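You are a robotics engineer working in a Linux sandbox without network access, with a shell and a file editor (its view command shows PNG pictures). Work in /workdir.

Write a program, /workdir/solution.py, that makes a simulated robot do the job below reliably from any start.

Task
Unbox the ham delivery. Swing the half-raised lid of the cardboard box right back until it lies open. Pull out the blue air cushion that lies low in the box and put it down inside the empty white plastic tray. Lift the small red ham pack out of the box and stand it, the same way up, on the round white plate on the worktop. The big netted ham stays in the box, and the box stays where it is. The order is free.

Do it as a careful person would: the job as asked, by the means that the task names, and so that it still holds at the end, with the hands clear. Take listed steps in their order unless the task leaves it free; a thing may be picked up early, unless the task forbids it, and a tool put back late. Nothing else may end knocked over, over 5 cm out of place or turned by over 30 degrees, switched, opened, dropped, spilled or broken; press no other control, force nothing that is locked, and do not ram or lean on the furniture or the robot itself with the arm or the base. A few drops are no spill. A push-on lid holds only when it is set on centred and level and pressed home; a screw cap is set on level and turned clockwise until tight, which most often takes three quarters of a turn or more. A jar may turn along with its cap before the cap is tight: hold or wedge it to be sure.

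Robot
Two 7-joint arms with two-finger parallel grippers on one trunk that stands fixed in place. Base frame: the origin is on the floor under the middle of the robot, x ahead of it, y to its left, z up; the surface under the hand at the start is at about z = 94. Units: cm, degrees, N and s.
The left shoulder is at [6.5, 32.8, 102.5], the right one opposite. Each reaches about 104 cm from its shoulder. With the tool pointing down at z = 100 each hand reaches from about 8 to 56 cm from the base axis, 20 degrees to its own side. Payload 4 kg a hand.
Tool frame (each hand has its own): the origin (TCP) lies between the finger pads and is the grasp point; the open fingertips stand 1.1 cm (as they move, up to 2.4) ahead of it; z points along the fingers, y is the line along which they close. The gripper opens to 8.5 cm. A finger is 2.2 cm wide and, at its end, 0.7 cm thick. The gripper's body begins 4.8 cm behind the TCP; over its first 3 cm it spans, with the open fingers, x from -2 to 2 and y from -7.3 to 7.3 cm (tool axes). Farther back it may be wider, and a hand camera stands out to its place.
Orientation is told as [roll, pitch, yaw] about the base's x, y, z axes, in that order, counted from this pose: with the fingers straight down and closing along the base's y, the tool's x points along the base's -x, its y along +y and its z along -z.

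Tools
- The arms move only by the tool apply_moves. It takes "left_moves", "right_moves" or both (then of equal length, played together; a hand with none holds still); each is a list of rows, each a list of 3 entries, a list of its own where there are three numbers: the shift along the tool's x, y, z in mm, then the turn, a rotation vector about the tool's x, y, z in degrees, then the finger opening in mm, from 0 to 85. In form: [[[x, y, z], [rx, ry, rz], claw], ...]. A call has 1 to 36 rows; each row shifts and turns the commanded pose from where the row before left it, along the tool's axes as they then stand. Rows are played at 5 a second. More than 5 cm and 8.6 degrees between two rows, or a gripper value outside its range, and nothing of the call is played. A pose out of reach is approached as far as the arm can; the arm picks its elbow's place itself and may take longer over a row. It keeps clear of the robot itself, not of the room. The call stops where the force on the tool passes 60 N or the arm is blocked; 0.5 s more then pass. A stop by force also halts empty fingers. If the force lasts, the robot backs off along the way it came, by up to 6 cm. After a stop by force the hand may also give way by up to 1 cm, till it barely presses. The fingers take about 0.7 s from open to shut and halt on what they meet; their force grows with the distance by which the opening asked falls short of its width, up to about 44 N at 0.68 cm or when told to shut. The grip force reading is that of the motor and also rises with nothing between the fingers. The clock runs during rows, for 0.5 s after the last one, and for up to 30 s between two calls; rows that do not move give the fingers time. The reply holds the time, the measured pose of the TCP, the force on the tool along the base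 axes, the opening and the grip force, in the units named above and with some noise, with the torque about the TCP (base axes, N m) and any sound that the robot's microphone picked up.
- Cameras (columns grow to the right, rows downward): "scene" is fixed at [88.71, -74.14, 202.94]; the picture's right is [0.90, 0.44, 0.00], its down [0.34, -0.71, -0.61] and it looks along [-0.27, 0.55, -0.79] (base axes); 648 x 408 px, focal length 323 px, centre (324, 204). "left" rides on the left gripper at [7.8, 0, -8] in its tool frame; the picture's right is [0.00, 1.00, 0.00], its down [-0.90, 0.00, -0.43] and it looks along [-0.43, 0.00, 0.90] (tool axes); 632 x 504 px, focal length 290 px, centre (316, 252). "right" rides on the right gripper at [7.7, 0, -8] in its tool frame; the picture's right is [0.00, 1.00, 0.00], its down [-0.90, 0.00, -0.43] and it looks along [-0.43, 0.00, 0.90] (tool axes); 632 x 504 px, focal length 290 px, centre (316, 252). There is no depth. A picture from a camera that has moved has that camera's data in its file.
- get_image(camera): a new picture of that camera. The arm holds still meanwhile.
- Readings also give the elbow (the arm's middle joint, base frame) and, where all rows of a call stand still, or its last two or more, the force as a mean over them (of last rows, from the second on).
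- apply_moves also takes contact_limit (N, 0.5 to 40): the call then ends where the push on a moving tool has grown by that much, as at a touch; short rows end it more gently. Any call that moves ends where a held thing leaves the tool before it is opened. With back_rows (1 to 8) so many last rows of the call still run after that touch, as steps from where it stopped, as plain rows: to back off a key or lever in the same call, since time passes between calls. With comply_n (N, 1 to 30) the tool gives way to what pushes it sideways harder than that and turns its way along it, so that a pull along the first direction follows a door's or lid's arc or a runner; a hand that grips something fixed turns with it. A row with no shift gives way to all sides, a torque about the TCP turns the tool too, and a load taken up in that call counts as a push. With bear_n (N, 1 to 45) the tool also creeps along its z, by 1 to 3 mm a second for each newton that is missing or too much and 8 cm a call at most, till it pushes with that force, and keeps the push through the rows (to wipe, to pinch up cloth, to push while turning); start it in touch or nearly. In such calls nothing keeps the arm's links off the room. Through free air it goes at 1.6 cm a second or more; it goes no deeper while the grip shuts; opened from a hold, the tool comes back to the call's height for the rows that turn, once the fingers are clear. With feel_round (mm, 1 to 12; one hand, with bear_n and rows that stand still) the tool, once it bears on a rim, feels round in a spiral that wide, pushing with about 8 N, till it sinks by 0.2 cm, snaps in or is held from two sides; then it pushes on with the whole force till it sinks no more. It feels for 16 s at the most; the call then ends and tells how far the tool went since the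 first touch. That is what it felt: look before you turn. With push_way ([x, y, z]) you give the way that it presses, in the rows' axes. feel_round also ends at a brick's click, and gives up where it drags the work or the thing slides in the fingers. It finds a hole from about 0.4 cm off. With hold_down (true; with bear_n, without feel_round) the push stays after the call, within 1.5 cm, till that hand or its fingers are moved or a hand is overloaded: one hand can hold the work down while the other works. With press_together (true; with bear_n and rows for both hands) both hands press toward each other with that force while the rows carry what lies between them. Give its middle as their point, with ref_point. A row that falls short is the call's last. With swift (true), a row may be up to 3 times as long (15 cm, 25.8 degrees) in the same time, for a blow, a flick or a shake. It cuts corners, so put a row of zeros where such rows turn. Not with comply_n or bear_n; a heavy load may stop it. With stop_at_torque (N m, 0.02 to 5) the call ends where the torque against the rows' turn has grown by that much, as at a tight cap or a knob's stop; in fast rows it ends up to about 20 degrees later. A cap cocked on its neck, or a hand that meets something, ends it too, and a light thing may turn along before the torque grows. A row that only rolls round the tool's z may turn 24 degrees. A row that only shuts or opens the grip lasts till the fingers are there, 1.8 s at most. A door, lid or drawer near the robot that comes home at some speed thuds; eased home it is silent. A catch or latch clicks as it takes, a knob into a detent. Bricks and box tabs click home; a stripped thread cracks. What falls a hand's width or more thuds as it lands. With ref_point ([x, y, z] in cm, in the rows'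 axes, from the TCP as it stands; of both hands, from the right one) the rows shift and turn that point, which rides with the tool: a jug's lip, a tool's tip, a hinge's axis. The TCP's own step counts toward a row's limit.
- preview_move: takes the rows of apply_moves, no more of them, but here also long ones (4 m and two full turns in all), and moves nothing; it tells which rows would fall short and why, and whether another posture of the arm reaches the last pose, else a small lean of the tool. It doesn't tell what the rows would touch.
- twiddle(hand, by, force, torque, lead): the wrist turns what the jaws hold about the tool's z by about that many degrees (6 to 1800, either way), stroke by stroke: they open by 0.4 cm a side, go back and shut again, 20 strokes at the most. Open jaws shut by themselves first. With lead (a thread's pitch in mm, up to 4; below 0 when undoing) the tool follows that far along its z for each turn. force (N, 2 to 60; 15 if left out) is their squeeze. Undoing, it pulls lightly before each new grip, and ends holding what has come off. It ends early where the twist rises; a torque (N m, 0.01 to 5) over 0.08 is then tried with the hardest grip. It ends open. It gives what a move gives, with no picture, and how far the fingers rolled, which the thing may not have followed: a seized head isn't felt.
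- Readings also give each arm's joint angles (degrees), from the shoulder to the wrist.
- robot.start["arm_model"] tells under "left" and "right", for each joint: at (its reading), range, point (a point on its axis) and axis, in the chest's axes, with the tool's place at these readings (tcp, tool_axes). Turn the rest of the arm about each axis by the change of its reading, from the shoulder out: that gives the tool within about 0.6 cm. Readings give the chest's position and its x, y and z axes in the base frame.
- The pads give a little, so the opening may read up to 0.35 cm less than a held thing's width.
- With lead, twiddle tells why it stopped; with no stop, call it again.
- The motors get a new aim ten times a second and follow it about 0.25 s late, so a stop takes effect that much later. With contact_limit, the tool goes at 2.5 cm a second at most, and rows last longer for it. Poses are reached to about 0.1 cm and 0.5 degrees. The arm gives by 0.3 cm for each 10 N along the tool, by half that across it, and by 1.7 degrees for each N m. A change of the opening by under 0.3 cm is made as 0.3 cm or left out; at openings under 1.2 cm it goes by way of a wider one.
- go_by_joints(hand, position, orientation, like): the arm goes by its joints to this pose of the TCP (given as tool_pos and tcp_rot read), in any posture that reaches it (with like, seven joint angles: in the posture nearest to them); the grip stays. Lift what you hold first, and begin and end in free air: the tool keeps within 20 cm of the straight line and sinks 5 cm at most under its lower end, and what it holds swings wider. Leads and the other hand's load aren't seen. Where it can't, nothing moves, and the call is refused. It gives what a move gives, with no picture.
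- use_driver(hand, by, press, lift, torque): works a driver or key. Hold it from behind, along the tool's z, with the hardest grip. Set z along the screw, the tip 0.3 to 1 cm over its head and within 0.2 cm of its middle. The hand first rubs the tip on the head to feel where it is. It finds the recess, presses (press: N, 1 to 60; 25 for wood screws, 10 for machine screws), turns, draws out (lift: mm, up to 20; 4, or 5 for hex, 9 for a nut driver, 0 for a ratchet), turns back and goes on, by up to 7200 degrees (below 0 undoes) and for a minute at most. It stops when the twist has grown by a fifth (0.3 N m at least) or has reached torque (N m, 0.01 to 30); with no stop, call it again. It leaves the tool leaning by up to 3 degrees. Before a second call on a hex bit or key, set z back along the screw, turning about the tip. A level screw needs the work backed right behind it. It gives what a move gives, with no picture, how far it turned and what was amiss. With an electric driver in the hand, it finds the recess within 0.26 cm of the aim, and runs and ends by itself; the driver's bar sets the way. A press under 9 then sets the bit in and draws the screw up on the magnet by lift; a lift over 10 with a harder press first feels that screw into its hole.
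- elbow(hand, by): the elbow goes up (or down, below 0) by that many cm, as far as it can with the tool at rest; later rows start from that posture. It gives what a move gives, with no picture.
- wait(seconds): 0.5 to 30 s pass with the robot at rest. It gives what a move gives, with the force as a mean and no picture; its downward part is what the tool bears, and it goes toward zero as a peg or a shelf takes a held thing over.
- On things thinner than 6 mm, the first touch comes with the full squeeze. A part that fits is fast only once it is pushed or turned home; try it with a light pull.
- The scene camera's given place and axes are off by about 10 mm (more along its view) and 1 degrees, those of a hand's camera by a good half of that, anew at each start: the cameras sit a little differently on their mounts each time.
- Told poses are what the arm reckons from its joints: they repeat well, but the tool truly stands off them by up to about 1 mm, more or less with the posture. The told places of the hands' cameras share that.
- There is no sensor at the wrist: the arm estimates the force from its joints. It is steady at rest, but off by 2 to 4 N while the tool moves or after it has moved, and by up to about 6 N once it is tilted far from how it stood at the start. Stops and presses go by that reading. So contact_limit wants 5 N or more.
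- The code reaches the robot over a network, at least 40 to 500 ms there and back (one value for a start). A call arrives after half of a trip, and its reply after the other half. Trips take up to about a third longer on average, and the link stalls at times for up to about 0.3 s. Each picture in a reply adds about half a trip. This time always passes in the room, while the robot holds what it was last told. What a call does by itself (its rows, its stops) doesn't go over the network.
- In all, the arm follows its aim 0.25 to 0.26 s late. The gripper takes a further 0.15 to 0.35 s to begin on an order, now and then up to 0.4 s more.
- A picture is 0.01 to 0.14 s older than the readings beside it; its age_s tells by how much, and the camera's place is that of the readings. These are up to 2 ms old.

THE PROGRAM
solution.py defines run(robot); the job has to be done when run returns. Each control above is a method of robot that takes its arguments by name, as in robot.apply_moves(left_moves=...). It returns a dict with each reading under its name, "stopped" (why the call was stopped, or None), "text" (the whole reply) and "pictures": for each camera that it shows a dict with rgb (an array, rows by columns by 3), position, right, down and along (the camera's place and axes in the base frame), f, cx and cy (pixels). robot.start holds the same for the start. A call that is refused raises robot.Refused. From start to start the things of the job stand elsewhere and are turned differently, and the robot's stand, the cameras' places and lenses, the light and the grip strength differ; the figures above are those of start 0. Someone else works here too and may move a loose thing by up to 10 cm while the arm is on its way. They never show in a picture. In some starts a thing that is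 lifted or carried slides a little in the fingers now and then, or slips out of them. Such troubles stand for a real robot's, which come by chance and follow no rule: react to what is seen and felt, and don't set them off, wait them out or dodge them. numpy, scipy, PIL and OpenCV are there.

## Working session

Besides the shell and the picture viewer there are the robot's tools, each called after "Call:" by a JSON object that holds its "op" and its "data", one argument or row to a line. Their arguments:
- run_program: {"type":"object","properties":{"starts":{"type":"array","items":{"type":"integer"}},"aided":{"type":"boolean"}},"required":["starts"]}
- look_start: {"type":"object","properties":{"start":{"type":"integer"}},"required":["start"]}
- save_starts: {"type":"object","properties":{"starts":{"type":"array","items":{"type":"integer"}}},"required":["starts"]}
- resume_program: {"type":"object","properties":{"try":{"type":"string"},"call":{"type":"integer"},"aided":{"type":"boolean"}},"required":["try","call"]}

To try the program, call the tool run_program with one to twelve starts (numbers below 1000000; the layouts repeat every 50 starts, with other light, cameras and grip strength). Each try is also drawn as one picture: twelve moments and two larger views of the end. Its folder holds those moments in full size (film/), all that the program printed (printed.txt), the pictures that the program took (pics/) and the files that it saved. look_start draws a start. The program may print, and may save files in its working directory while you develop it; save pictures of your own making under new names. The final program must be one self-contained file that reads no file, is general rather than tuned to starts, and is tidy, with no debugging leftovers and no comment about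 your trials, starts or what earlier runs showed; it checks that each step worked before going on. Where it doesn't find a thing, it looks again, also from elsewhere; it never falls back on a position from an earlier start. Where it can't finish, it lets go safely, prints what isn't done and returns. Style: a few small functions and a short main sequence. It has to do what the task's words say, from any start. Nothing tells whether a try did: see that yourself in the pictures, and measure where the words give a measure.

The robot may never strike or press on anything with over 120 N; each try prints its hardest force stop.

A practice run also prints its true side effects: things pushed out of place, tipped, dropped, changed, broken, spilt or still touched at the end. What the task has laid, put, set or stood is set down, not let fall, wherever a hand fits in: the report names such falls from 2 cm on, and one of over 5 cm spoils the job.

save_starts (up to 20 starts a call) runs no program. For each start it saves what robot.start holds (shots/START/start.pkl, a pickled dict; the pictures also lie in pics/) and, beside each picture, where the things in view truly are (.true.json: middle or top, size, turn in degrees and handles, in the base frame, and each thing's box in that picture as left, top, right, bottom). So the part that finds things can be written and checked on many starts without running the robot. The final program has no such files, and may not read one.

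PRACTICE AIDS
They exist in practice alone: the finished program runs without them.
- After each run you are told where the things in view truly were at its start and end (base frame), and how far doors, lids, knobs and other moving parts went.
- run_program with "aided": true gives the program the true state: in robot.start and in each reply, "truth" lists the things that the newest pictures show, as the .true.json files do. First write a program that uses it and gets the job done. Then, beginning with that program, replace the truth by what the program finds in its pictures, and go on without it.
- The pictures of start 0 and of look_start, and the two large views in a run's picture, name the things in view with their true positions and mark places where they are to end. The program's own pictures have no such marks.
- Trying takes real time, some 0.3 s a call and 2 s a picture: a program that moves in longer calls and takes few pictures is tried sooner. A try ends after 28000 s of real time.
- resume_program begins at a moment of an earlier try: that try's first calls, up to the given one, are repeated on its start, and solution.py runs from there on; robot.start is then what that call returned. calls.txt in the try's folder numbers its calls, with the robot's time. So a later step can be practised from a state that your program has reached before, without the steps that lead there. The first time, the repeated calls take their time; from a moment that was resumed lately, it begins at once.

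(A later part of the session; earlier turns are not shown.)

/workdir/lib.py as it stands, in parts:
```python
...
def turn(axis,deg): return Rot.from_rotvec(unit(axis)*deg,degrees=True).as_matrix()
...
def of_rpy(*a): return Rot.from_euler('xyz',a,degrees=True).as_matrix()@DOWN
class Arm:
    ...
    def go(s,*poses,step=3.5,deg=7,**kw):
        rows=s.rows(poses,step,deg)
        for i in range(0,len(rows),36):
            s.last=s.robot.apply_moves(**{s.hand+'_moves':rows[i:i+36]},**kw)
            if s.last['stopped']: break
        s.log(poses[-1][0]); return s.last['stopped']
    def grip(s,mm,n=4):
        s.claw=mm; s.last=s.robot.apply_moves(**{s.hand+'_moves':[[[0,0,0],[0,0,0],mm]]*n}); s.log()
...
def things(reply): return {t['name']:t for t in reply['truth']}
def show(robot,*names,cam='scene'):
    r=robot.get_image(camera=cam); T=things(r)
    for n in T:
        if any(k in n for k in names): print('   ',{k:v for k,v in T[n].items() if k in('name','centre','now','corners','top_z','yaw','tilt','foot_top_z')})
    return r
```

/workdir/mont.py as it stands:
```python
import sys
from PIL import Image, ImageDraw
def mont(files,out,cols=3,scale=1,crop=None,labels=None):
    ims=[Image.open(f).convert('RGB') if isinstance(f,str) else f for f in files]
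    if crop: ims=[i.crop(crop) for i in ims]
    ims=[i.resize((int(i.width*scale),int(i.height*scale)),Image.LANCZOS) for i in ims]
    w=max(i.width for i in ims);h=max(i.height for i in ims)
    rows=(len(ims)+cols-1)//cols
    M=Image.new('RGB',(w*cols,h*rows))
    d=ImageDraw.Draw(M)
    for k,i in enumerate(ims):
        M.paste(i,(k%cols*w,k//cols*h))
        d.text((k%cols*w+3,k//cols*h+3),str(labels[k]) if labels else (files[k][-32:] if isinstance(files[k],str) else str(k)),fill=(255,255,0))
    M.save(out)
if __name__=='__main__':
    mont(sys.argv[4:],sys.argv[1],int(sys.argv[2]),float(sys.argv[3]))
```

Call:
{"op": "resume_program", "data": {
  "try": "003_start1",
  "call": 22,
  "aided": true
}}

```text
start 1: the program ran to its end; ended at 59 s after 21 calls; force stops 0; side effects: none; picture: runs/004_start1/film.png
truly, at the start (base frame, cm): box lid middle [86.8, -3.4, 123.2], turned to 70.6 degrees (shut 0.0, open 197.0); small ham pack middle [76.8, -23.6, 100.0], turned 90.0 degrees; side plate middle [40.0, -18.2, 95.0], turned 90.0 degrees; short air cushion middle [60.0, -13.5, 100.1]; cutlery tray middle [61.0, -47.0, 96.0], turned -180.0 degrees; far side flap middle [54.8, -8.7, 120.8], turned to 19.5 degrees (shut 0.0, open 80.0); far tuck tab middle [53.8, -15.8, 139.3], turned to 24.0 degrees (shut 0.0, open 80.0)
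truly, at the end (base frame, cm): box lid middle [86.8, 16.6, 103.6], turned to 198.3 degrees (shut 0.0, open 197.0); small ham pack middle [76.8, -23.6, 100.0], turned 90.0 degrees; side plate middle [40.0, -18.2, 95.0], turned 90.0 degrees; short air cushion middle [60.0, -13.5, 100.1]; cutlery tray middle [61.0, -47.0, 96.0], turned -180.0 degrees; cardboard box middle [86.8, -13.7, 101.1], turned 90.0 degrees; netted ham middle [85.9, -9.9, 100.6], turned 90.0 degrees; delivery note middle [92.7, -47.3, 94.3], its own corners [[97.8, -54.7, 94.2], [97.8, -54.7, 94.2], [97.8, -54.7, 94.1], [97.8, -54.7, 94.2]], 27% lying open; clear document bag middle [94.2, -47.3, 94.2], its own corners [[84.3, -38.0, 94.1], [84.8, -57.0, 94.1], [103.4, -56.5, 94.3], [102.9, -37.6, 94.3]], 100% lying open; far tuck tab middle [53.8, 36.8, 103.7], turned to 24.0 degrees (shut 0.0, open 80.0); far side flap middle [54.8, 18.0, 109.3], turned to 19.5 degrees (shut 0.0, open 80.0)
truly, parts that move: box lid turns from 0 (shut) to 197 (open) degrees: 70.6 at the start, 70.6 to 198.3 on the way, 198.3 at the end; far side flap turns from 0 (shut) to 80 (open) degrees: 19.5 at the start, 19.5 to 19.5 on the way, 19.5 at the end; far tuck tab turns from 0 (shut) to 80 (open) degrees: 24 at the start, 24 to 24 on the way, 24 at the end; front flap turns from 90 (shut) to 21 (open) degrees: 22 at the start, 22 to 23.5 on the way, 23.5 at the end
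, [102.9, -37.6, 94.3]], 'top_z': 94.5, 'own_corners': [[84.3, -38.0, 94.1], [84.8, -57.0, 94.1], [103.4, -56.5, 94.3], [102.9, -37.6, 94.3]], 'lies_open': 1.0}, {'name': 'far tuck tab', 'centre': [53.8, 36.8, 103.7], 'moves': 'turns', 'axis': [0.0, -1.0, -0.09], 'pivot': [55.8, 31.4, 98.7], 'now': 24.0, 'shut_open': [0.0, 80.0]}, {'name': 'far side flap', 'centre': [54.8, 18.0, 109.3], 'moves': 'turns', 'axis': [0.0, -0.95, 0.31], 'pivot': [56.9, 1.8, 108.5], 'now': 19.5, 'shut_open': [0.0, 80.0]}]
[{'name': 'box lid', 'centre': [86.8, 16.6, 103.6], 'handles': [[86.8, 29.4, 99.4]], 'moves': 'turns', 'axis': [-1.0, 0.0, 0.0], 'pivot': [-95.0, 1.8, 108.5], 'now': 198.3, 'shut_open': [0.0, 197.0]}, {'name': 'small ham pack', 'centre': [76.8, -23.6, 100.0], 'size': [8.8, 7.3, 11.2], 'yaw': 90.0, 'tilt': 0, 'foot_top_z': [94.3, 105.6]}, {'name': 'side plate', 'centre': [40.0, -18.2, 95.0], 'size': [20.0, 19.7, 2.0], 'yaw': 90.0, 'tilt': 0, 'foot_top_z': [94.0, 96.0]}, {'name': 'short air cushion', 'centre': [60.0, -13.5, 100.1], 'corners': [[57.6, -0.2, 94.6], [57.9, -25.8, 94.6], [63.7, -26.5, 108.7], [62.5, -1.1, 106.6]], 'top_z': 110.9}, {'name': 'cutlery tray', 'centre': [61.0, -47.0, 96.0], 'size': [40.0, 22.6, 4.0], 'yaw': -180.0, 'tilt': 0, 'foot_top_z': [94.0, 98.0]}, {'name': 'cardboard box', 'centre': [86.8, -13.7, 101.1], 'size': [30.8, 63.4, 14.3], 'yaw': 90.0, 'tilt': 0, 'foot_top_z': [94.0, 108.3]}, {'name': 'netted ham', 'centre': [85.9, -9.9, 100.6], 'size': [18.8, 46.8, 12.6], 'yaw': 90.0, 'tilt': 0, 'foot_top_z': [94.3, 106.9]}, {'name': 'delivery note', 'centre': [92.7, -47.3, 94.3], 'corners': [[87.5, -39.8, 94.2], [87.4, -54.7, 94.4], [97.8, -54.7, 94.2], [97.9, -39.9, 94.2]], 'top_z': 94.4, 'own_corners': [[97.8, -54.7, 94.2], [97.8, -54.7, 94.2], [97.8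, -54.7, 94.1], [97.8, -54.7, 94.2]], 'lies_open': 0.27}, {'name': 'clear document bag', 'centre': [94.2, -47.3, 94.2], 'corners': [[84.3, -38.0, 94.1], [84.8, -57.0, 94.1], [103.4, -56.5, 94.3], [102.9, -37.6, 94.3]], 'top_z': 94.5, 'own_corners': [[84.3, -38.0, 94.1], [84.8, -57.0, 94.1], [103.4, -56.5, 94.3], [102.9, -37.6, 94.3]], 'lies_open': 1.0}, {'name': 'far tuck tab', 'centre': [53.8, 36.8, 103.7], 'moves': 'turns', 'axis': [0.0, -1.0, -0.09], 'pivot': [55.8, 31.4, 98.7], 'now': 24.0, 'shut_open': [0.0, 80.0]}, {'name': 'far side flap', 'centre': [54.8, 18.0, 109.3], 'moves': 'turns', 'axis': [0.0, -0.95, 0.31], 'pivot': [56.9, 1.8, 108.5], 'now': 19.5, 'shut_open': [0.0, 80.0]}]
```

```bash
cd /workdir; python3 -c "
from mont import mont;import glob
f=sorted(glob.glob('runs/004_start1/pics/*right.png'))[-9:]
mont(f,'tmp/a.png',3,1.0)"; cut -c1-150 runs/004_start1/printed.txt | head -11
```

```text
t=34.7 r p=[61.98, -14.87, 124.92] err=0.15 r=[-25.0, -0.4, 90.1] F=[0.1, 0.4, 0.2] gap=0.0/23.1 q=[28, 24, 12, 43, 2, 89, -108] el=[22, -25, 141] pic
t=37.1 r p=[61.99, -14.89, 124.91] err=None r=[-25.2, 0.0, 90.1] F=[-0.1, 0.1, 1.0] gap=8.47/0.1 q=[29, 24, 13, 43, 2, 89, -108] el=[22, -25, 141] pic
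t=38.8 r p=[73.82, -20.56, 117.0] err=0.04 r=[-20.1, -0.2, 90.2] F=[-0.6, 0.4, 1.3] gap=8.47/0.0 q=[14, 47, 11, 15, -6, 99, -99] el=[36, -26, 131] pic
t=39.9 r p=[73.81, -15.66, 114.0] err=0.06 r=[-19.7, 0.1, 89.6] F=[-0.9, -0.5, 1.3] gap=8.47/0.1 q=[19, 47, 12, 20, -4, 94, -104] el=[36, -23, 131] pi
t=41.8 r p=[63.82, -16.64, 113.97] err=0.05 r=[-35.2, -0.1, 90.0] F=[-0.5, 0.1, 0.7] gap=8.47/0.0 q=[33, 16, 16, 80, 8, 50, -113] el=[16, -27, 143] pi
t=44.5 r p=[80.65, -17.64, 114.84] err=0.22 r=[-28.3, 0.2, 90.1] F=[-0.3, 0.1, 0.4] gap=8.47/0.0 q=[15, 56, 22, 2, -14, 94, -102] el=[40, -25, 126] pi
t=47.2 r p=[59.92, -11.52, 117.35] err=0.38 r=[-4.9, -0.2, 90.0] F=[0.3, -0.9, 0.6] gap=8.47/0.1 q=[34, 42, 52, 25, -36, 114, -101] el=[30, -18, 133] 
t=50.3 r p=[68.83, -23.53, 115.97] err=0.08 r=[-3.9, -19.1, 10.8] F=[-0.4, 0.8, 1.1] gap=8.47/0.1 q=[34, 40, 66, 45, -42, 91, -160] el=[29, -19, 134] 
t=51.6 r p=[73.77, -23.71, 115.88] err=0.17 r=[-3.3, -19.8, 10.6] F=[-1.5, 0.2, 0.4] gap=8.47/0.0 q=[22, 47, 61, 27, -48, 97, -166] el=[35, -22, 131] 
t=55.0 r p=[68.82, -17.53, 119.04] err=0.08 r=[-20.0, 0.1, 89.9] F=[0.4, -0.4, -0.6] gap=8.47/0.0 q=[31, 41, 56, 31, -36, 97, -92] el=[30, -19, 134] p
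t=58.1 r p=[73.85, -21.69, 114.96] err=0.11 r=[-3.7, 19.6, 169.3] F=[-0.9, 0.4, -0.7] gap=8.47/0.1 q=[21, 45, 44, 27, -32, 94, -11] el=[34, -23, 132] 
```

View /workdir/tmp/a.png

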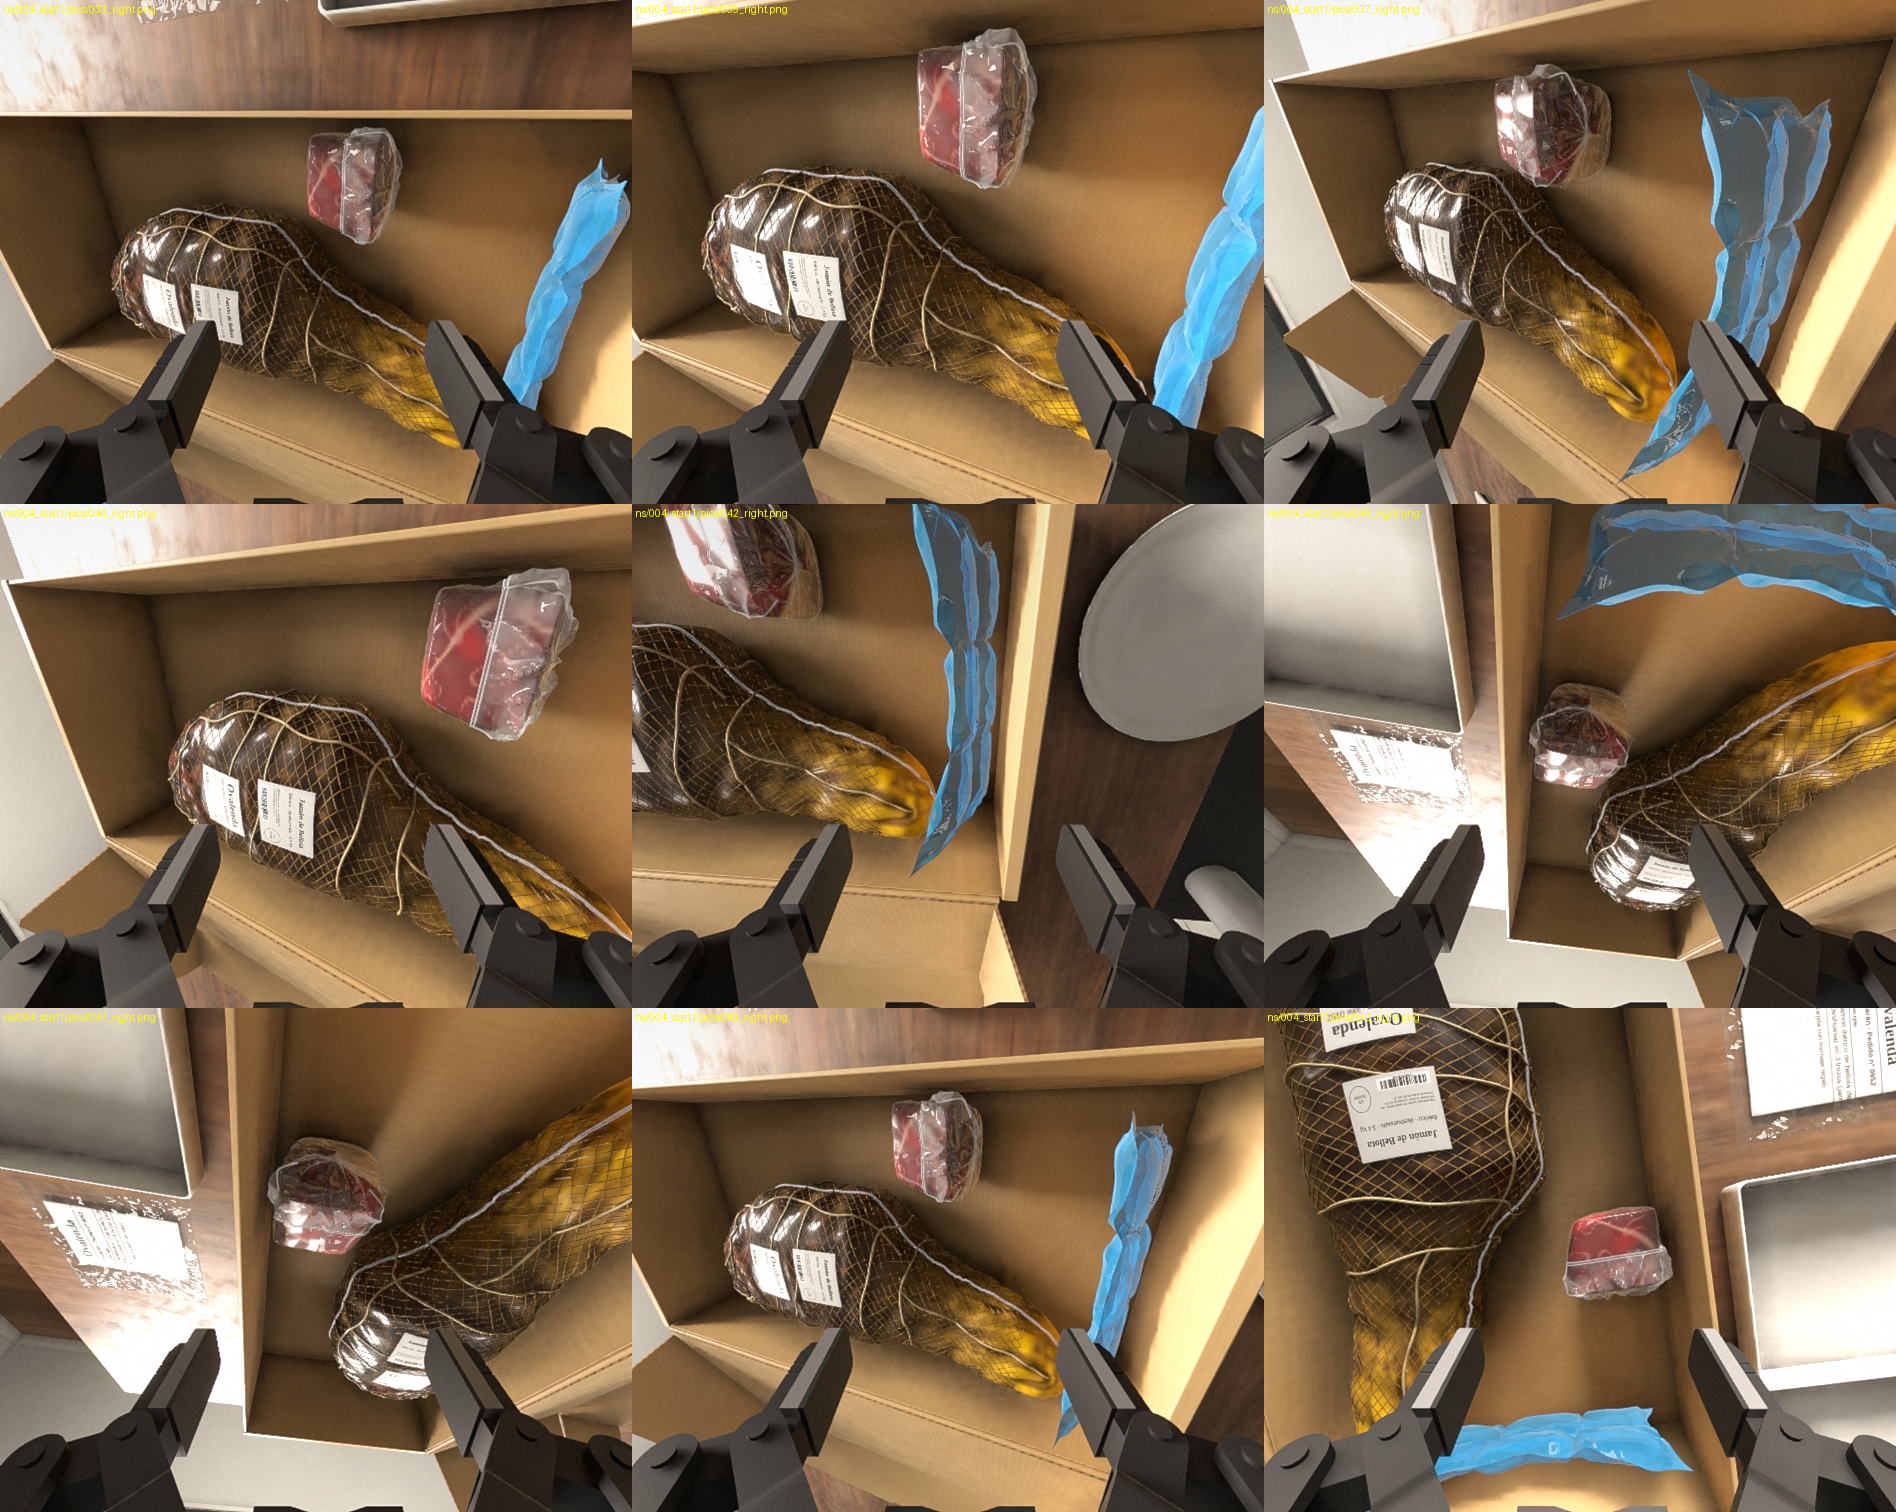

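```bash
cd /workdir; cat > pics.py <<'E'
import json,glob,numpy as np,cv2
def load(f):
    p=json.load(open(f[:-4]+'.json')); p={k:np.array(v) if isinstance(v,list) else v for k,v in p.items()}
    p['rgb']=cv2.imread(f)[:,:,::-1].copy(); p['file']=f; return p
def proj(p,X):
    d=np.asarray(X,float)-p['position']; z=d@p['along']
    return np.stack([p['cx']+p['f']*(d@p['right'])/z,p['cy']+p['f']*(d@p['down'])/z],-1)
def ray(p,uv):
    d=p['along']+(uv[0]-p['cx'])/p['f']*p['right']+(uv[1]-p['cy'])/p['f']*p['down']; return d/np.linalg.norm(d)
def tri(obs):
    A=np.zeros((3,3));b=np.zeros(3)
    for p,uv in obs:
        d=ray(p,uv);M=np.eye(3)-np.outer(d,d);A+=M;b+=M@p['position']
    X=np.linalg.solve(A,b); return X.round(2),[round(float(np.linalg.norm(proj(p,X)-uv)),1) for p,uv in obs]
def onz(p,uv,z):
    d=ray(p,uv); return p['position']+d*(z-p['position'][2])/d[2]
E
python3 - <<'E'
from pics import *
P=[load(f) for f in sorted(glob.glob('runs/004_start1/pics/*right.png'))[-9:]]
def o(k,x,y): return (P[k],np.array([x-632*(k%3),y-504*(k//3)],float))
print('cush right top corner',tri([o(0,601,157),o(2,1688,69),o(5,1557,620),o(7,1133,1110),o(8,1694,1470)]))
print('cush left top corner',tri([o(2,1618,481),o(4,910,877),o(7,1057,1444)]))
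print('seam right end',tri([o(0,346,137),o(1,966,42),o(3,506,575),o(7,922,1102),o(8,1664,1250)]))
print('seam left end',tri([o(0,342,230),o(1,962,172),o(3,472,726),o(7,920,1190),o(8,1564,1265)]))
print('red corner right',tri([o(0,310,135),o(1,921,52),o(3,440,590),o(7,895,1103),o(8,1655,1209)]))
print('red corner left',tri([o(0,309,215),o(1,921,152),o(3,422,695),o(7,894,1172),o(8,1575,1215)]))
print('film top right',tri([o(0,383,128),o(1,1014,29),o(3,566,570),o(8,1671,1284)]))
print('film top left',tri([o(0,373,243),o(1,1000,188),o(3,505,740),o(8,1570,1300)]))
# carve cushion
g=np.stack(np.meshgrid(np.arange(56,68,.25),np.arange(-29,3,.5),np.arange(94.3,112,.5),indexing='ij'),-1)
ok=np.ones(g.shape[:3],bool)
for p in P:
    r,gg,b=[p['rgb'][...,i].astype(float) for i in range(3)]
    m=(b>0.75*r); m[320:]=True
    m=cv2.dilate(m.astype('u1'),np.ones((5,5)))>0
    uv=proj(p,g).round().astype(int); ins=(uv[...,0]>=0)&(uv[...,0]<632)&(uv[...,1]>=0)&(uv[...,1]<504)
    ok&=~ins|m[uv[...,1].clip(0,503),uv[...,0].clip(0,631)]
for y in (-22,-18,-14):
    j=int((y+29)/.5); print('y',y,' '.join(f"z{g[0,0,k,2]:.1f}:{g[ok[:,j,k],j,k,0].min():.1f}-{g[ok[:,j,k],j,k,0].max():.1f}" for k in range(0,g.shape[2],2) if ok[:,j,k].any()))
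E
```

```text
cush right top corner (array([ 63.35, -26.03, 108.3 ]), [23.1, 14.4, 11.0, 10.3, 10.7])
cush left top corner (array([ 63.14,  -2.47, 110.34]), [2.9, 3.3, 2.4])
seam right end (array([ 76.22, -26.84, 104.36]), [0.4, 6.9, 7.2, 4.5, 7.0])
seam left end (array([ 76.24, -20.18, 104.77]), [3.1, 1.8, 5.4, 1.7, 1.5])
red corner right (array([ 79.14, -26.75, 103.31]), [1.6, 5.8, 6.8, 2.9, 7.6])
red corner left (array([ 79.32, -21.17, 103.7 ]), [3.7, 2.2, 1.9, 1.9, 4.9])
film top right (array([ 73.89, -27.24, 104.01]), [2.9, 6.7, 15.1, 6.9])
film top left (array([ 73.99, -19.71, 104.86]), [3.0, 5.9, 18.6, 8.6])
y -22 z94.3:57.2-59.0 z95.3:57.2-59.2 z96.3:57.5-59.8 z97.3:57.5-60.2 z98.3:57.8-60.8 z99.3:58.0-61.0 z100.3:58.5-61.5 z101.3:58.8-62.0 z102.3:59.0-62.2 z103.3:59.8-62.2 z104.3:59.5-62.5 z105.3:59.8-62.2 z106.3:60.0-62.0 z107.3:56.0-60.8 z108.3:56.0-61.2 z109.3:56.2-61.2 z110.3:56.5-56.5
y -18 z94.3:57.2-59.0 z95.3:57.5-59.5 z96.3:57.5-59.8 z97.3:57.8-60.2 z98.3:58.0-60.5 z99.3:58.5-61.0 z100.3:58.8-61.5 z101.3:58.8-61.8 z102.3:59.8-61.8 z103.3:60.2-61.5 z104.3:60.5-61.2 z105.3:61.0-61.0 z107.3:60.2-60.8 z108.3:60.5-60.5 z111.3:58.2-58.5
y -14 z94.3:56.8-59.2 z95.3:57.0-59.5 z96.3:57.0-60.0 z97.3:57.0-60.5 z98.3:57.5-61.0 z99.3:57.8-61.2 z100.3:58.2-61.2 z101.3:58.2-61.2 z102.3:58.5-61.2 z103.3:58.8-61.0 z104.3:59.2-61.0 z105.3:59.5-60.2 z106.3:60.0-60.8 z107.3:60.2-60.8 z108.3:60.5-60.5 z109.3:57.8-60.2 z110.3:58.0-60.5 z111.3:58.2-60.5
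```

```bash
cd /workdir; cat > x3.py <<'E'
X,Y,Z=np.eye(3)
def run(robot):
    A=Arm(robot,'right')
    T=things(robot.get_image(camera='scene'))
    c=np.array(T['short air cushion']['centre']); tr=T['cutlery tray']
    A.claw=45
    A.go(([58,-15,122],of_rpy(-10,0,90)))
    R=turn(Y,10)@turn(X,10)@of_rpy(0,0,90)
    g=c+[0.9,-1.5,5.2]
    A.go((g-8*R[:,2],R)); robot.get_image(camera='right')
    A.go((g,R),step=1,contact_limit=8); robot.get_image(camera='right'); show(robot,'cush')
    A.grip(0); robot.get_image(camera='right'); show(robot,'cush')
    A.go((g+[0,-0.5,5],R),step=1); show(robot,'cush')
    R=turn(Y,-10)@turn(X,20)@of_rpy(0,0,90)
    A.go((g+[-2,-1,17],R),step=1.5); show(robot,'cush'); robot.get_image(camera='right')
    t=np.array(tr['centre']); yaw=(tr['yaw']+90)%180-90
    Rz=turn(Z,yaw); t[2]=98
    t=t+Rz@[-4,0,0]
    def pose(a,dy,dz): return t+Rz@[0,dy,dz], Rz@turn(X,a)@of_rpy(0,0,180)
    A.go(pose(15,0,22),step=2.5); show(robot,'cush'); robot.get_image(camera='right')
    A.go(pose(45,-3,13),step=1.5); show(robot,'cush'); robot.get_image(camera='right')
    A.go(pose(55,-4,8),step=1); show(robot,'cush')
    A.go(pose(55,-5,5),step=1,contact_limit=8); show(robot,'cush'); robot.get_image(camera='right')
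    A.grip(40); show(robot,'cush')
    A.go((A.p-6*A.R[:,2],None),step=1); show(robot,'cush'); robot.get_image(camera='right')
    A.go((A.p+[0,0,12],None)); show(robot,'cush','tray')
    # pack
    P=np.array(T['small ham pack']['centre'])
    A.claw=85
    R=turn(Y,-15)@of_rpy(0,0,90)
    A.go(([62,-30,122],R))
    g=P+[0,0,1.5]
    A.go((g-10*R[:,2],R)); robot.get_image(camera='right')
    A.go((g,R),step=1,contact_limit=8); robot.get_image(camera='right'); show(robot,'pack')
    A.grip(0); robot.get_image(camera='right'); show(robot,'pack')
    A.go((g+[0,0,3],R),step=1); show(robot,'pack')
    A.go((g+[-8,0,17],R),step=1.5); show(robot,'pack'); robot.get_image(camera='right')
    pl=np.array(T['side plate']['centre'])
    A.go(([pl[0],pl[1],g[2]+17],R),step=2.5); show(robot,'pack')
    A.go(([pl[0],pl[1],g[2]+3],R),step=1.5); show(robot,'pack')
    A.go(([pl[0],pl[1],g[2]-1.5],R),step=.3,contact_limit=5); show(robot,'pack')
    A.grip(85); show(robot,'pack')
    A.go((A.p-12*A.R[:,2],None),step=1.5); show(robot,'pack','plate'); robot.get_image(camera='right')
E
cat lib.py x3.py > solution.py
```

```text
(no output)
```

Call:
{"op": "resume_program", "data": {
  "try": "003_start1",
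  "call": 22,
  "aided": true
}}

```text
start 1: the program ran to its end; ended at 97 s after 58 calls; force stops 0; side effects: none; picture: runs/005_start1/film.png
truly, at the start (base frame, cm): box lid middle [86.8, -3.4, 123.2], turned to 70.6 degrees (shut 0.0, open 197.0); small ham pack middle [76.8, -23.6, 100.0], turned 90.0 degrees; side plate middle [40.0, -18.2, 95.0], turned 90.0 degrees; short air cushion middle [60.0, -13.5, 100.1]; cutlery tray middle [61.0, -47.0, 96.0], turned -180.0 degrees; far side flap middle [54.8, -8.7, 120.8], turned to 19.5 degrees (shut 0.0, open 80.0); far tuck tab middle [53.8, -15.8, 139.3], turned to 24.0 degrees (shut 0.0, open 80.0)
truly, at the end (base frame, cm): box lid middle [86.8, 16.6, 103.6], turned to 198.3 degrees (shut 0.0, open 197.0); small ham pack middle [78.1, -24.0, 100.0], turned 89.0 degrees; side plate middle [40.0, -18.2, 95.0], turned 90.0 degrees; short air cushion middle [56.4, -47.9, 97.5]; cutlery tray middle [61.0, -47.0, 96.0], turned -180.0 degrees; far tuck tab middle [53.8, 36.8, 103.7], turned to 24.0 degrees (shut 0.0, open 80.0); far side flap middle [54.8, 18.0, 109.3], turned to 19.5 degrees (shut 0.0, open 80.0)
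truly, parts that move: box lid turns from 0 (shut) to 197 (open) degrees: 70.6 at the start, 70.6 to 198.3 on the way, 198.3 at the end; far side flap turns from 0 (shut) to 80 (open) degrees: 19.5 at the start, 19.5 to 19.5 on the way, 19.5 at the end; far tuck tab turns from 0 (shut) to 80 (open) degrees: 24 at the start, 24 to 24 on the way, 24 at the end; front flap turns from 90 (shut) to 21 (open) degrees: 23.5 at the start, 23.5 to 23.5 on the way, 23.5 at the end
 p=[76.83, -23.58, 101.58] err=None r=[-15.0, -0.1, 90.0] F=[-0.7, -0.2, 2.4] gap=7.1/40.6 q=[1, 52, -26, 36, 24, 80, -106] el=[39, -33, 129] pics=[]  
    {'name': 'small ham pack', 'centre': [77.1, -23.6, 100.0], 'yaw': 90.0, 'tilt': 0, 'foot_top_z': [94.3, 105.6]}
t=79.3 r p=[76.81, -23.62, 104.59] err=0.09 r=[-15.1, 0.0, 90.0] F=[-0.3, 0.5, 2.4] gap=6.51/17.6 q=[3, 52, -25, 29, 24, 86, -105] el=[39, -32, 128] pics=[]  
    {'name': 'small ham pack', 'centre': [77.6, -24.0, 100.0], 'yaw': 87.0, 'tilt': 0, 'foot_top_z': [94.3, 105.6]}
t=81.1 r p=[73.61, -23.56, 110.01] err=9.76 r=[-15.1, 0.1, 90.0] F=[-0.1, -0.2, 0.6] gap=1.11/0.2 q=[2, 47, -28, 30, 25, 91, -105] el=[37, -32, 131] pics=[] stopped in row 5 (right hand): the held thing left the tool; the commanded pose is now the measured one stopped in row 5 (right hand): the held thing left the tool; the commanded pose is now the measured one
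    {'name': 'small ham pack', 'centre': [78.1, -24.0, 100.0], 'yaw': 89.0, 'tilt': 0, 'foot_top_z': [94.3, 105.6]}
t=85.0 r p=[39.92, -18.19, 118.5] err=0.08 r=[-15.2, 0.2, 90.0] F=[0.5, -0.2, 0.6] gap=0.0/33.0 q=[-5, -1, -34, 84, 7, 84, -118] el=[5, -34, 144] pics=[]  
    {'name': 'small ham pack', 'centre': [78.1, -24.0, 100.0], 'yaw': 89.0, 'tilt': 0, 'foot_top_z': [94.3, 105.6]}
t=87.9 r p=[39.89, -18.13, 104.53] err=0.13 r=[-14.7, -0.3, 90.0] F=[-0.3, -0.1, 2.1] gap=0.0/33.0 q=[-4, 1, -34, 108, 9, 59, -124] el=[7, -34, 145] pics=[]  
    {'name': 'small ham pack', 'centre': [78.1, -24.0, 100.0], 'yaw': 89.0, 'tilt': 0, 'foot_top_z': [94.3, 105.6]}
t=91.9 r p=[40.01, -18.26, 99.98] err=0.06 r=[-15.0, 0.2, 89.9] F=[-0.5, 0.7, 1.7] gap=0.0/32.1 q=[-2, 4, -34, 114, 14, 50, -129] el=[9, -34, 145] pics=[]  
    {'name': 'small ham pack', 'centre': [78.1, -24.0, 100.0], 'yaw': 89.0, 'tilt': 0, 'foot_top_z': [94.3, 105.6]}
t=94.5 r p=[40.01, -18.26, 99.98] err=None r=[-15.0, 0.2, 89.9] F=[-0.8, 0.5, 1.8] gap=8.51/0.0 q=[-2, 4, -34, 114, 14, 50, -129] el=[9, -34, 145] pics=[]  
    {'name': 'small ham pack', 'centre': [78.1, -24.0, 100.0], 'yaw': 89.0, 'tilt': 0, 'foot_top_z': [94.3, 105.6]}
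t=97.0 r p=[36.87, -18.24, 111.52] err=0.07 r=[-15.1, 0.2, 89.9] F=[0.1, 0.2, 0.0] gap=8.51/0.1 q=[-3, -6, -32, 100, 5, 72, -120] el=[1, -33, 144] pics=[]  
    {'name': 'small ham pack', 'centre': [78.1, -24.0, 100.0], 'yaw': 89.0, 'tilt': 0, 'foot_top_z': [94.3, 105.6]}
    {'name': 'side plate', 'centre': [40.0, -18.2, 95.0], 'yaw': 90.0, 'tilt': 0, 'foot_top_z': [94.0, 96.0]}
```

```bash
cd /workdir; cat > pr.sh <<'E'
#!/bin/bash
# compact print of a run's log
sed "s/pics=\[\]//; s/'name': //; s/'//g; s/ el=\[[^]]*\]//; s/, /,/g; s/foot_top_z/z/; s/short air //; s/small ham //" runs/$1*/printed.txt | cut -c1-${2:-190}
E
chmod +x pr.sh; ./pr.sh 005 | head -34; python3 -c "
from mont import mont;import glob
f=sorted(glob.glob('runs/005_start1/pics/*right.png'))[-13:-1]
mont(f,'tmp/a.png',4,.7)"
```

```text
t=34.3 r p=[58.01,-15.02,121.99] err=0.02 r=[-10.2,-0.4,90.2] F=[0.3,0.6,0.2] gap=4.51/0.0 q=[24,31,10,33,-3,106,-107]   
t=36.1 r p=[60.69,-15.99,115.82] err=3.21 r=[2.6,-6.7,89.0] F=[-0.4,-0.6,2.1] gap=4.51/0.0 q=[11,45,-15,18,4,117,-111]   right hand out of reach,approached as far as the arm can: row 3 (row 
t=41.3 r p=[60.87,-15.0,105.37] err=0.08 r=[10.2,-9.8,88.2] F=[0.3,-0.5,3.3] gap=4.51/0.4 q=[7,47,-17,37,-1,104,-110]   
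    {cushion,centre: [60.0,-13.5,100.1],corners: [[57.5,-0.2,94.6],[57.9,-25.8,94.6],[63.8,-26.5,108.7],[62.5,-1.1,106.6]],top_z: 110.9}
t=43.9 r p=[60.86,-14.97,105.3] err=None r=[10.5,-9.8,88.2] F=[0.3,-0.6,1.3] gap=0.59/40.9 q=[7,47,-17,36,-1,104,-110]   
    {cushion,centre: [59.5,-13.5,100.5],corners: [[57.4,-26.0,95.2],[61.7,-26.6,109.9],[62.0,-1.1,106.7],[57.6,-0.3,94.6]],top_z: 111.1}
t=46.2 r p=[60.87,-15.51,110.32] err=0.04 r=[10.1,-9.9,88.2] F=[-0.2,0.8,1.2] gap=0.59/40.8 q=[8,49,-16,22,-1,115,-111]   
    {cushion,centre: [59.5,-14.1,105.4],corners: [[57.5,-26.6,100.2],[61.7,-27.1,114.9],[62.0,-1.6,111.5],[57.6,-0.9,99.3]],top_z: 115.9}
t=48.8 r p=[58.83,-15.99,122.31] err=0.07 r=[-10.7,-19.5,93.9] F=[0.5,0.1,0.7] gap=0.59/41.4 q=[-2,28,-22,43,-6,96,-106]   
    {cushion,centre: [59.2,-13.7,117.6],corners: [[58.6,0.0,117.7],[57.8,-28.2,124.8],[58.4,-28.2,124.9],[59.6,0.3,113.6]],top_z: 130.3}
t=52.7 r p=[57.21,-41.27,120.19] err=5.74 r=[-16.7,-3.5,164.5] F=[-0.2,0.0,1.1] gap=0.59/40.9 q=[-27,39,-30,27,1,118,-13]   right hand out of reach,approached as far as the arm can: row 11 (
    {cushion,centre: [56.7,-40.3,115.0],corners: [[43.6,-37.7,119.9],[67.0,-47.0,125.6],[69.5,-43.3,111.1],[45.5,-35.0,107.3]],top_z: 125.8}
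t=55.4 r p=[57.11,-50.05,111.06] err=0.13 r=[-45.2,0.4,-179.6] F=[0.2,0.5,1.0] gap=0.59/40.9 q=[-46,56,-40,29,-13,117,13]   
    {cushion,centre: [56.7,-46.9,106.8],corners: [[43.8,-52.8,113.3],[67.7,-55.5,115.0],[70.0,-44.8,104.4],[44.9,-41.3,100.2]],top_z: 115.5}
t=57.5 r p=[56.95,-50.97,106.05] err=0.08 r=[-54.9,-0.1,179.9] F=[0.6,0.9,1.2] gap=0.59/41.0 q=[-50,62,-41,34,-16,114,16]   
    {cushion,centre: [56.5,-47.1,102.4],corners: [[43.6,-53.9,108.0],[67.5,-57.1,108.9],[69.8,-44.8,100.2],[44.8,-40.4,97.0]],top_z: 109.5}
t=59.6 r p=[56.99,-52.12,102.94] err=0.13 r=[-54.8,-0.1,179.8] F=[0.2,1.4,2.0] gap=0.59/40.4 q=[-51,64,-40,35,-15,112,19]   
    {cushion,centre: [56.5,-47.9,99.7],corners: [[43.7,-55.7,103.8],[67.6,-58.4,105.2],[69.8,-44.5,99.4],[44.8,-40.5,95.3]],top_z: 105.8}
t=61.9 r p=[57.0,-52.09,102.97] err=None r=[-54.8,-0.2,179.9] F=[0.7,1.6,1.2] gap=4.0/0.1 q=[-51,64,-40,35,-15,112,19]   
    {cushion,centre: [56.4,-47.9,97.5],corners: [[43.8,-56.9,95.8],[67.3,-59.6,99.0],[69.5,-44.5,99.4],[44.6,-39.4,95.8]],top_z: 100.3}
t=63.3 r p=[56.97,-53.89,104.28] err=3.77 r=[-54.8,-0.1,179.8] F=[0.6,1.5,1.3] gap=4.0/0.1 q=[-52,69,-58,26,0,118,12]   right hand out of reach,approached as far as the arm can: row 3 (row 3
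    {cushion,centre: [56.4,-47.9,97.5],corners: [[43.8,-56.9,95.8],[67.3,-59.6,99.0],[69.5,-44.5,99.4],[44.6,-39.4,95.8]],top_z: 100.3}
t=64.7 r p=[56.87,-53.81,104.94] err=11.34 r=[-54.7,0.1,179.6] F=[0.7,1.9,2.1] gap=4.0/0.0 q=[-52,68,-58,26,-1,118,12]   right hand out of reach,approached as far as the arm can: row 1 (row 
    {cushion,centre: [56.4,-47.9,97.5],corners: [[43.8,-56.9,95.8],[67.3,-59.6,99.0],[69.5,-44.5,99.4],[44.6,-39.4,95.8]],top_z: 100.3}
    {cutlery tray,centre: [61.0,-47.0,96.0],yaw: -180.0,tilt: 0,z: [94.0,98.0]}
t=68.3 r p=[62.01,-30.02,122.12] err=0.12 r=[-15.1,-0.1,89.8] F=[-0.3,0.3,0.6] gap=8.51/0.0 q=[-8,29,-30,40,18,99,-101]   
t=70.2 r p=[74.16,-23.6,111.11] err=0.07 r=[-15.0,0.0,90.1] F=[-1.6,0.3,-0.9] gap=8.51/0.1 q=[4,49,-27,23,25,95,-104]   
t=75.0 r p=[76.82,-23.61,101.53] err=0.04 r=[-15.0,0.0,90.0] F=[-1.3,0.2,0.4] gap=8.51/0.0 q=[1,52,-26,36,24,80,-106]   
    {pack,centre: [76.8,-23.6,100.0],yaw: 90.0,tilt: 0,z: [94.3,105.6]}
t=77.3 r p=[76.83,-23.58,101.58] err=None r=[-15.0,-0.1,90.0] F=[-0.7,-0.2,2.4] gap=7.1/40.6 q=[1,52,-26,36,24,80,-106]   
    {pack,centre: [77.1,-23.6,100.0],yaw: 90.0,tilt: 0,z: [94.3,105.6]}
t=79.3 r p=[76.81,-23.62,104.59] err=0.09 r=[-15.1,0.0,90.0] F=[-0.3,0.5,2.4] gap=6.51/17.6 q=[3,52,-25,29,24,86,-105]   
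    {pack,centre: [77.6,-24.0,100.0],yaw: 87.0,tilt: 0,z: [94.3,105.6]}
t=81.1 r p=[73.61,-23.56,110.01] err=9.76 r=[-15.1,0.1,90.0] F=[-0.1,-0.2,0.6] gap=1.11/0.2 q=[2,47,-28,30,25,91,-105]  stopped in row 5 (right hand): the held thing left the tool; the comma
```

View /workdir/tmp/a.png

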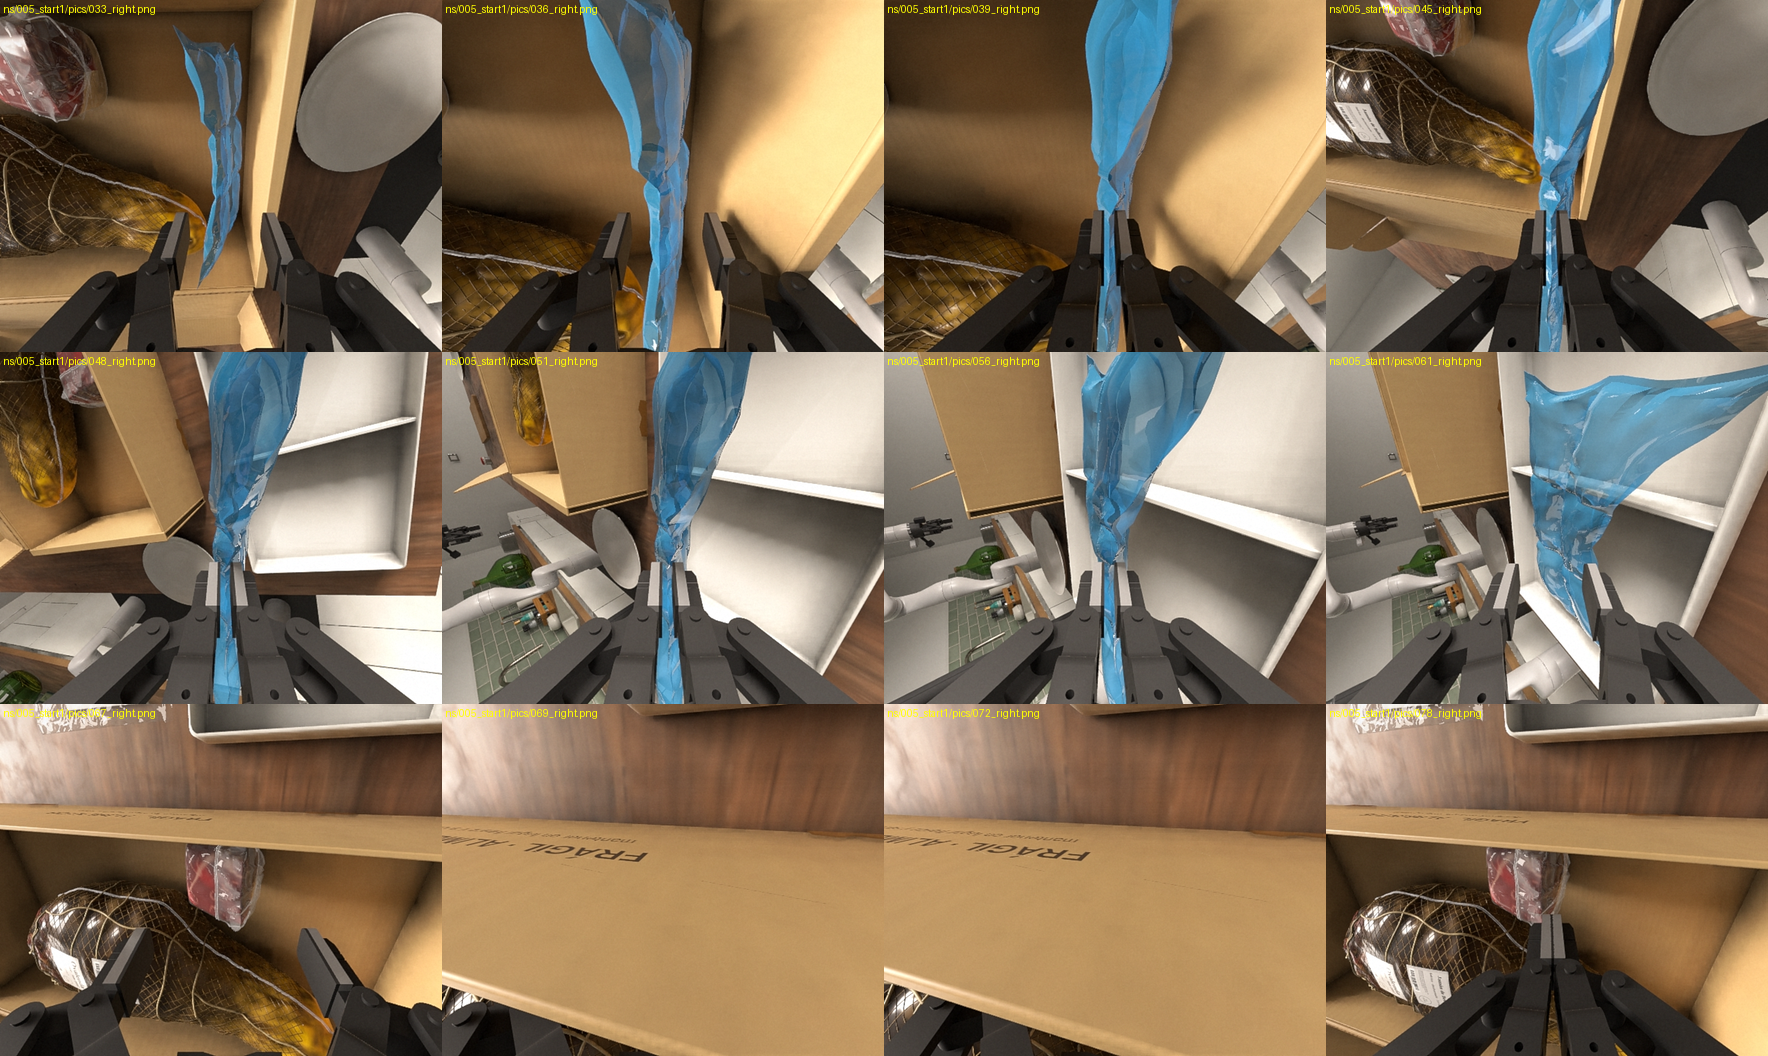

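```bash
cd /workdir; grep -n . runs/005_start1/calls.txt | sed -n 52,64p | cut -d: -f2 | tr '\n' ';'; cat > x4.py <<'E'
X,Y,Z=np.eye(3)
def run(robot):
    A=Arm(robot,'right')
    A.claw=85
    A.go(([62,-30,122],turn(Y,-15)@of_rpy(0,0,180)))
    A.go(([62,-25,122],turn(Y,-15)@of_rpy(0,0,-90)))
    for tilt,dz,dx in ((-15,1.5,0),(-8,1.5,0),(-8,0,0),(-8,3,0),(-15,-0.5,0),(-22,1.5,0)):
        T=things(robot.get_image(camera='scene')); P=np.array(T['small ham pack']['centre']); yaw=T['small ham pack']['yaw']-90
        print('-----',tilt,dz)
        R=turn(Z,yaw)@turn(Y,tilt)@of_rpy(0,0,-90)
        g=P+[dx,0,dz]
        A.go((g+[-2.5,0,8],turn(Y,-15)@of_rpy(0,0,-90)))
        A.go((g,R),step=1,contact_limit=8)
        A.grip(0); show(robot,'pack',cam='right')
        A.go((g+[-1,0,2],R),step=.5); robot.wait(seconds=1); show(robot,'pack',cam='right')
        A.go((g,R),step=.5,contact_limit=8)
        A.grip(85)
        A.go((g+[-2.5,0,8],turn(Y,-15)@of_rpy(0,0,-90)),step=1.5)
E
cat lib.py x4.py > solution.py
```

```text
52 63.4 s get_image;53 63.5 s get_image;54 64.7 s apply_moves;55 64.8 s get_image;56 68.3 s apply_moves;57 70.2 s apply_moves;58 70.3 s get_image;59 75.0 s apply_moves;60 75.1 s get_image;61 75.2 s get_image;62 77.3 s apply_moves;63 77.4 s get_image;64 77.6 s get_image;
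```

Call:
{"op": "resume_program", "data": {
  "try": "005_start1",
  "call": 56,
  "aided": true
}}

```text
start 1: the program ran to its end; ended at 173 s after 68 calls; force stops 0; side effects: none; picture: runs/006_start1/film.png
truly, at the start (base frame, cm): box lid middle [86.8, -3.4, 123.2], turned to 70.6 degrees (shut 0.0, open 197.0); small ham pack middle [76.8, -23.6, 100.0], turned 90.0 degrees; side plate middle [40.0, -18.2, 95.0], turned 90.0 degrees; short air cushion middle [60.0, -13.5, 100.1]; cutlery tray middle [61.0, -47.0, 96.0], turned -180.0 degrees; far side flap middle [54.8, -8.7, 120.8], turned to 19.5 degrees (shut 0.0, open 80.0); far tuck tab middle [53.8, -15.8, 139.3], turned to 24.0 degrees (shut 0.0, open 80.0)
truly, at the end (base frame, cm): box lid middle [86.8, 16.6, 103.6], turned to 198.2 degrees (shut 0.0, open 197.0); small ham pack middle [75.7, -23.4, 100.0], turned 82.0 degrees; side plate middle [40.0, -18.2, 95.0], turned 90.0 degrees; short air cushion middle [56.4, -47.9, 97.5]; cutlery tray middle [61.0, -47.0, 96.0], turned -180.0 degrees; cardboard box middle [86.8, -13.7, 101.1], turned 90.0 degrees; netted ham middle [85.9, -9.9, 100.6], turned 90.0 degrees; delivery note middle [92.7, -47.3, 94.3], its own corners [[97.8, -54.7, 94.2], [97.8, -54.7, 94.2], [97.8, -54.7, 94.1], [97.8, -54.7, 94.2]], 27% lying open; clear document bag middle [94.2, -47.3, 94.2], its own corners [[84.3, -38.0, 94.1], [84.8, -57.0, 94.1], [103.4, -56.5, 94.3], [102.9, -37.6, 94.3]], 100% lying open; far tuck tab middle [53.8, 36.8, 103.7], turned to 24.1 degrees (shut 0.0, open 80.0); far side flap middle [54.8, 18.0, 109.3], turned to 19.7 degrees (shut 0.0, open 80.0)
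truly, parts that move: box lid turns from 0 (shut) to 197 (open) degrees: 70.6 at the start, 70.6 to 198.3 on the way, 198.2 at the end; far side flap turns from 0 (shut) to 80 (open) degrees: 19.5 at the start, 19.5 to 19.7 on the way, 19.7 at the end; far tuck tab turns from 0 (shut) to 80 (open) degrees: 24 at the start, 24 to 24.1 on the way, 24.1 at the end; front flap turns from 90 (shut) to 21 (open) degrees: 23.5 at the start, 23.5 to 23.5 on the way, 23.5 at the end
_z': [94.3, 105.6]}
t=152.7 r p=[75.01, -23.47, 101.32] err=2.08 r=[14.8, 0.0, -95.8] F=[-0.5, -0.3, 1.7] gap=7.1/40.0 q=[-4, 52, -46, 43, 42, 82, 59] el=[39, -36, 128] pics=[] stopped in row 3 (right hand): the force on the tool changed by as much as was asked; the commanded pose now lies on the row's line, as far along as the tool got stopped in row 3 (right hand): the force on the tool changed by as much as was asked; the commanded pose now lies on the row's line, as far along as the tool got
t=154.9 r p=[74.97, -23.47, 101.28] err=None r=[14.8, 0.0, -95.8] F=[-0.7, -0.9, 1.5] gap=8.51/0.0 q=[-4, 52, -46, 43, 42, 81, 59] el=[39, -36, 129] pics=[]  
t=156.5 r p=[73.5, -23.63, 107.59] err=0.09 r=[15.1, 0.1, -90.3] F=[-1.1, -0.3, -1.1] gap=8.51/0.0 q=[-4, 49, -47, 37, 40, 88, 68] el=[37, -36, 130] pics=[]  
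----- -22 1.5
t=157.6 r p=[72.75, -23.32, 109.39] err=0.12 r=[14.6, -0.2, -89.8] F=[-0.5, -0.1, 1.2] gap=8.51/0.0 q=[-3, 48, -47, 34, 40, 92, 69] el=[37, -35, 131] pics=[]  
t=161.6 r p=[75.15, -23.27, 101.54] err=0.07 r=[22.2, 0.0, -98.2] F=[-0.6, -0.3, 1.2] gap=8.51/0.1 q=[-6, 47, -44, 56, 45, 70, 50] el=[36, -37, 131] pics=[]  
t=163.9 r p=[75.15, -23.3, 101.56] err=None r=[21.8, 0.2, -98.3] F=[-0.4, 1.0, 1.7] gap=7.4/40.2 q=[-6, 47, -44, 55, 45, 70, 51] el=[36, -37, 131] pics=[]  
    {'name': 'small ham pack', 'centre': [75.4, -23.4, 100.0], 'yaw': 81.0, 'tilt': 0, 'foot_top_z': [94.3, 105.6]}
t=165.6 r p=[74.32, -23.33, 103.48] err=0.13 r=[22.0, 0.0, -97.7] F=[-0.6, 1.2, -4.4] gap=7.25/33.3 q=[-7, 46, -45, 55, 44, 72, 52] el=[35, -37, 132] pics=[]  
    {'name': 'small ham pack', 'centre': [74.7, -23.4, 101.6], 'yaw': 82.0, 'tilt': 3, 'foot_top_z': [95.8, 107.4]}
t=169.4 r p=[74.99, -23.3, 101.86] err=0.42 r=[22.0, 0.1, -98.0] F=[-0.9, 0.3, -3.2] gap=7.25/32.4 q=[-6, 47, -44, 55, 44, 70, 51] el=[36, -37, 132] pics=[] stopped in row 5 (right hand): the force on the tool changed by as much as was asked; the commanded pose now lies on the row's line, as far along as the tool got stopped in row 5 (right hand): the force on the tool changed by as much as was asked; the commanded pose now lies on the row's line, as far along as the tool got
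t=171.2 r p=[74.99, -23.29, 101.86] err=None r=[22.3, -0.3, -98.0] F=[-1.3, 0.3, -0.2] gap=8.51/0.1 q=[-6, 47, -44, 56, 44, 70, 51] el=[36, -37, 132] pics=[]  
t=173.0 r p=[72.59, -23.27, 109.46] err=0.12 r=[15.1, 0.3, -89.9] F=[0.1, -0.1, 0.0] gap=8.51/0.0 q=[-3, 48, -47, 36, 39, 90, 68] el=[37, -36, 131] pics=[]
```

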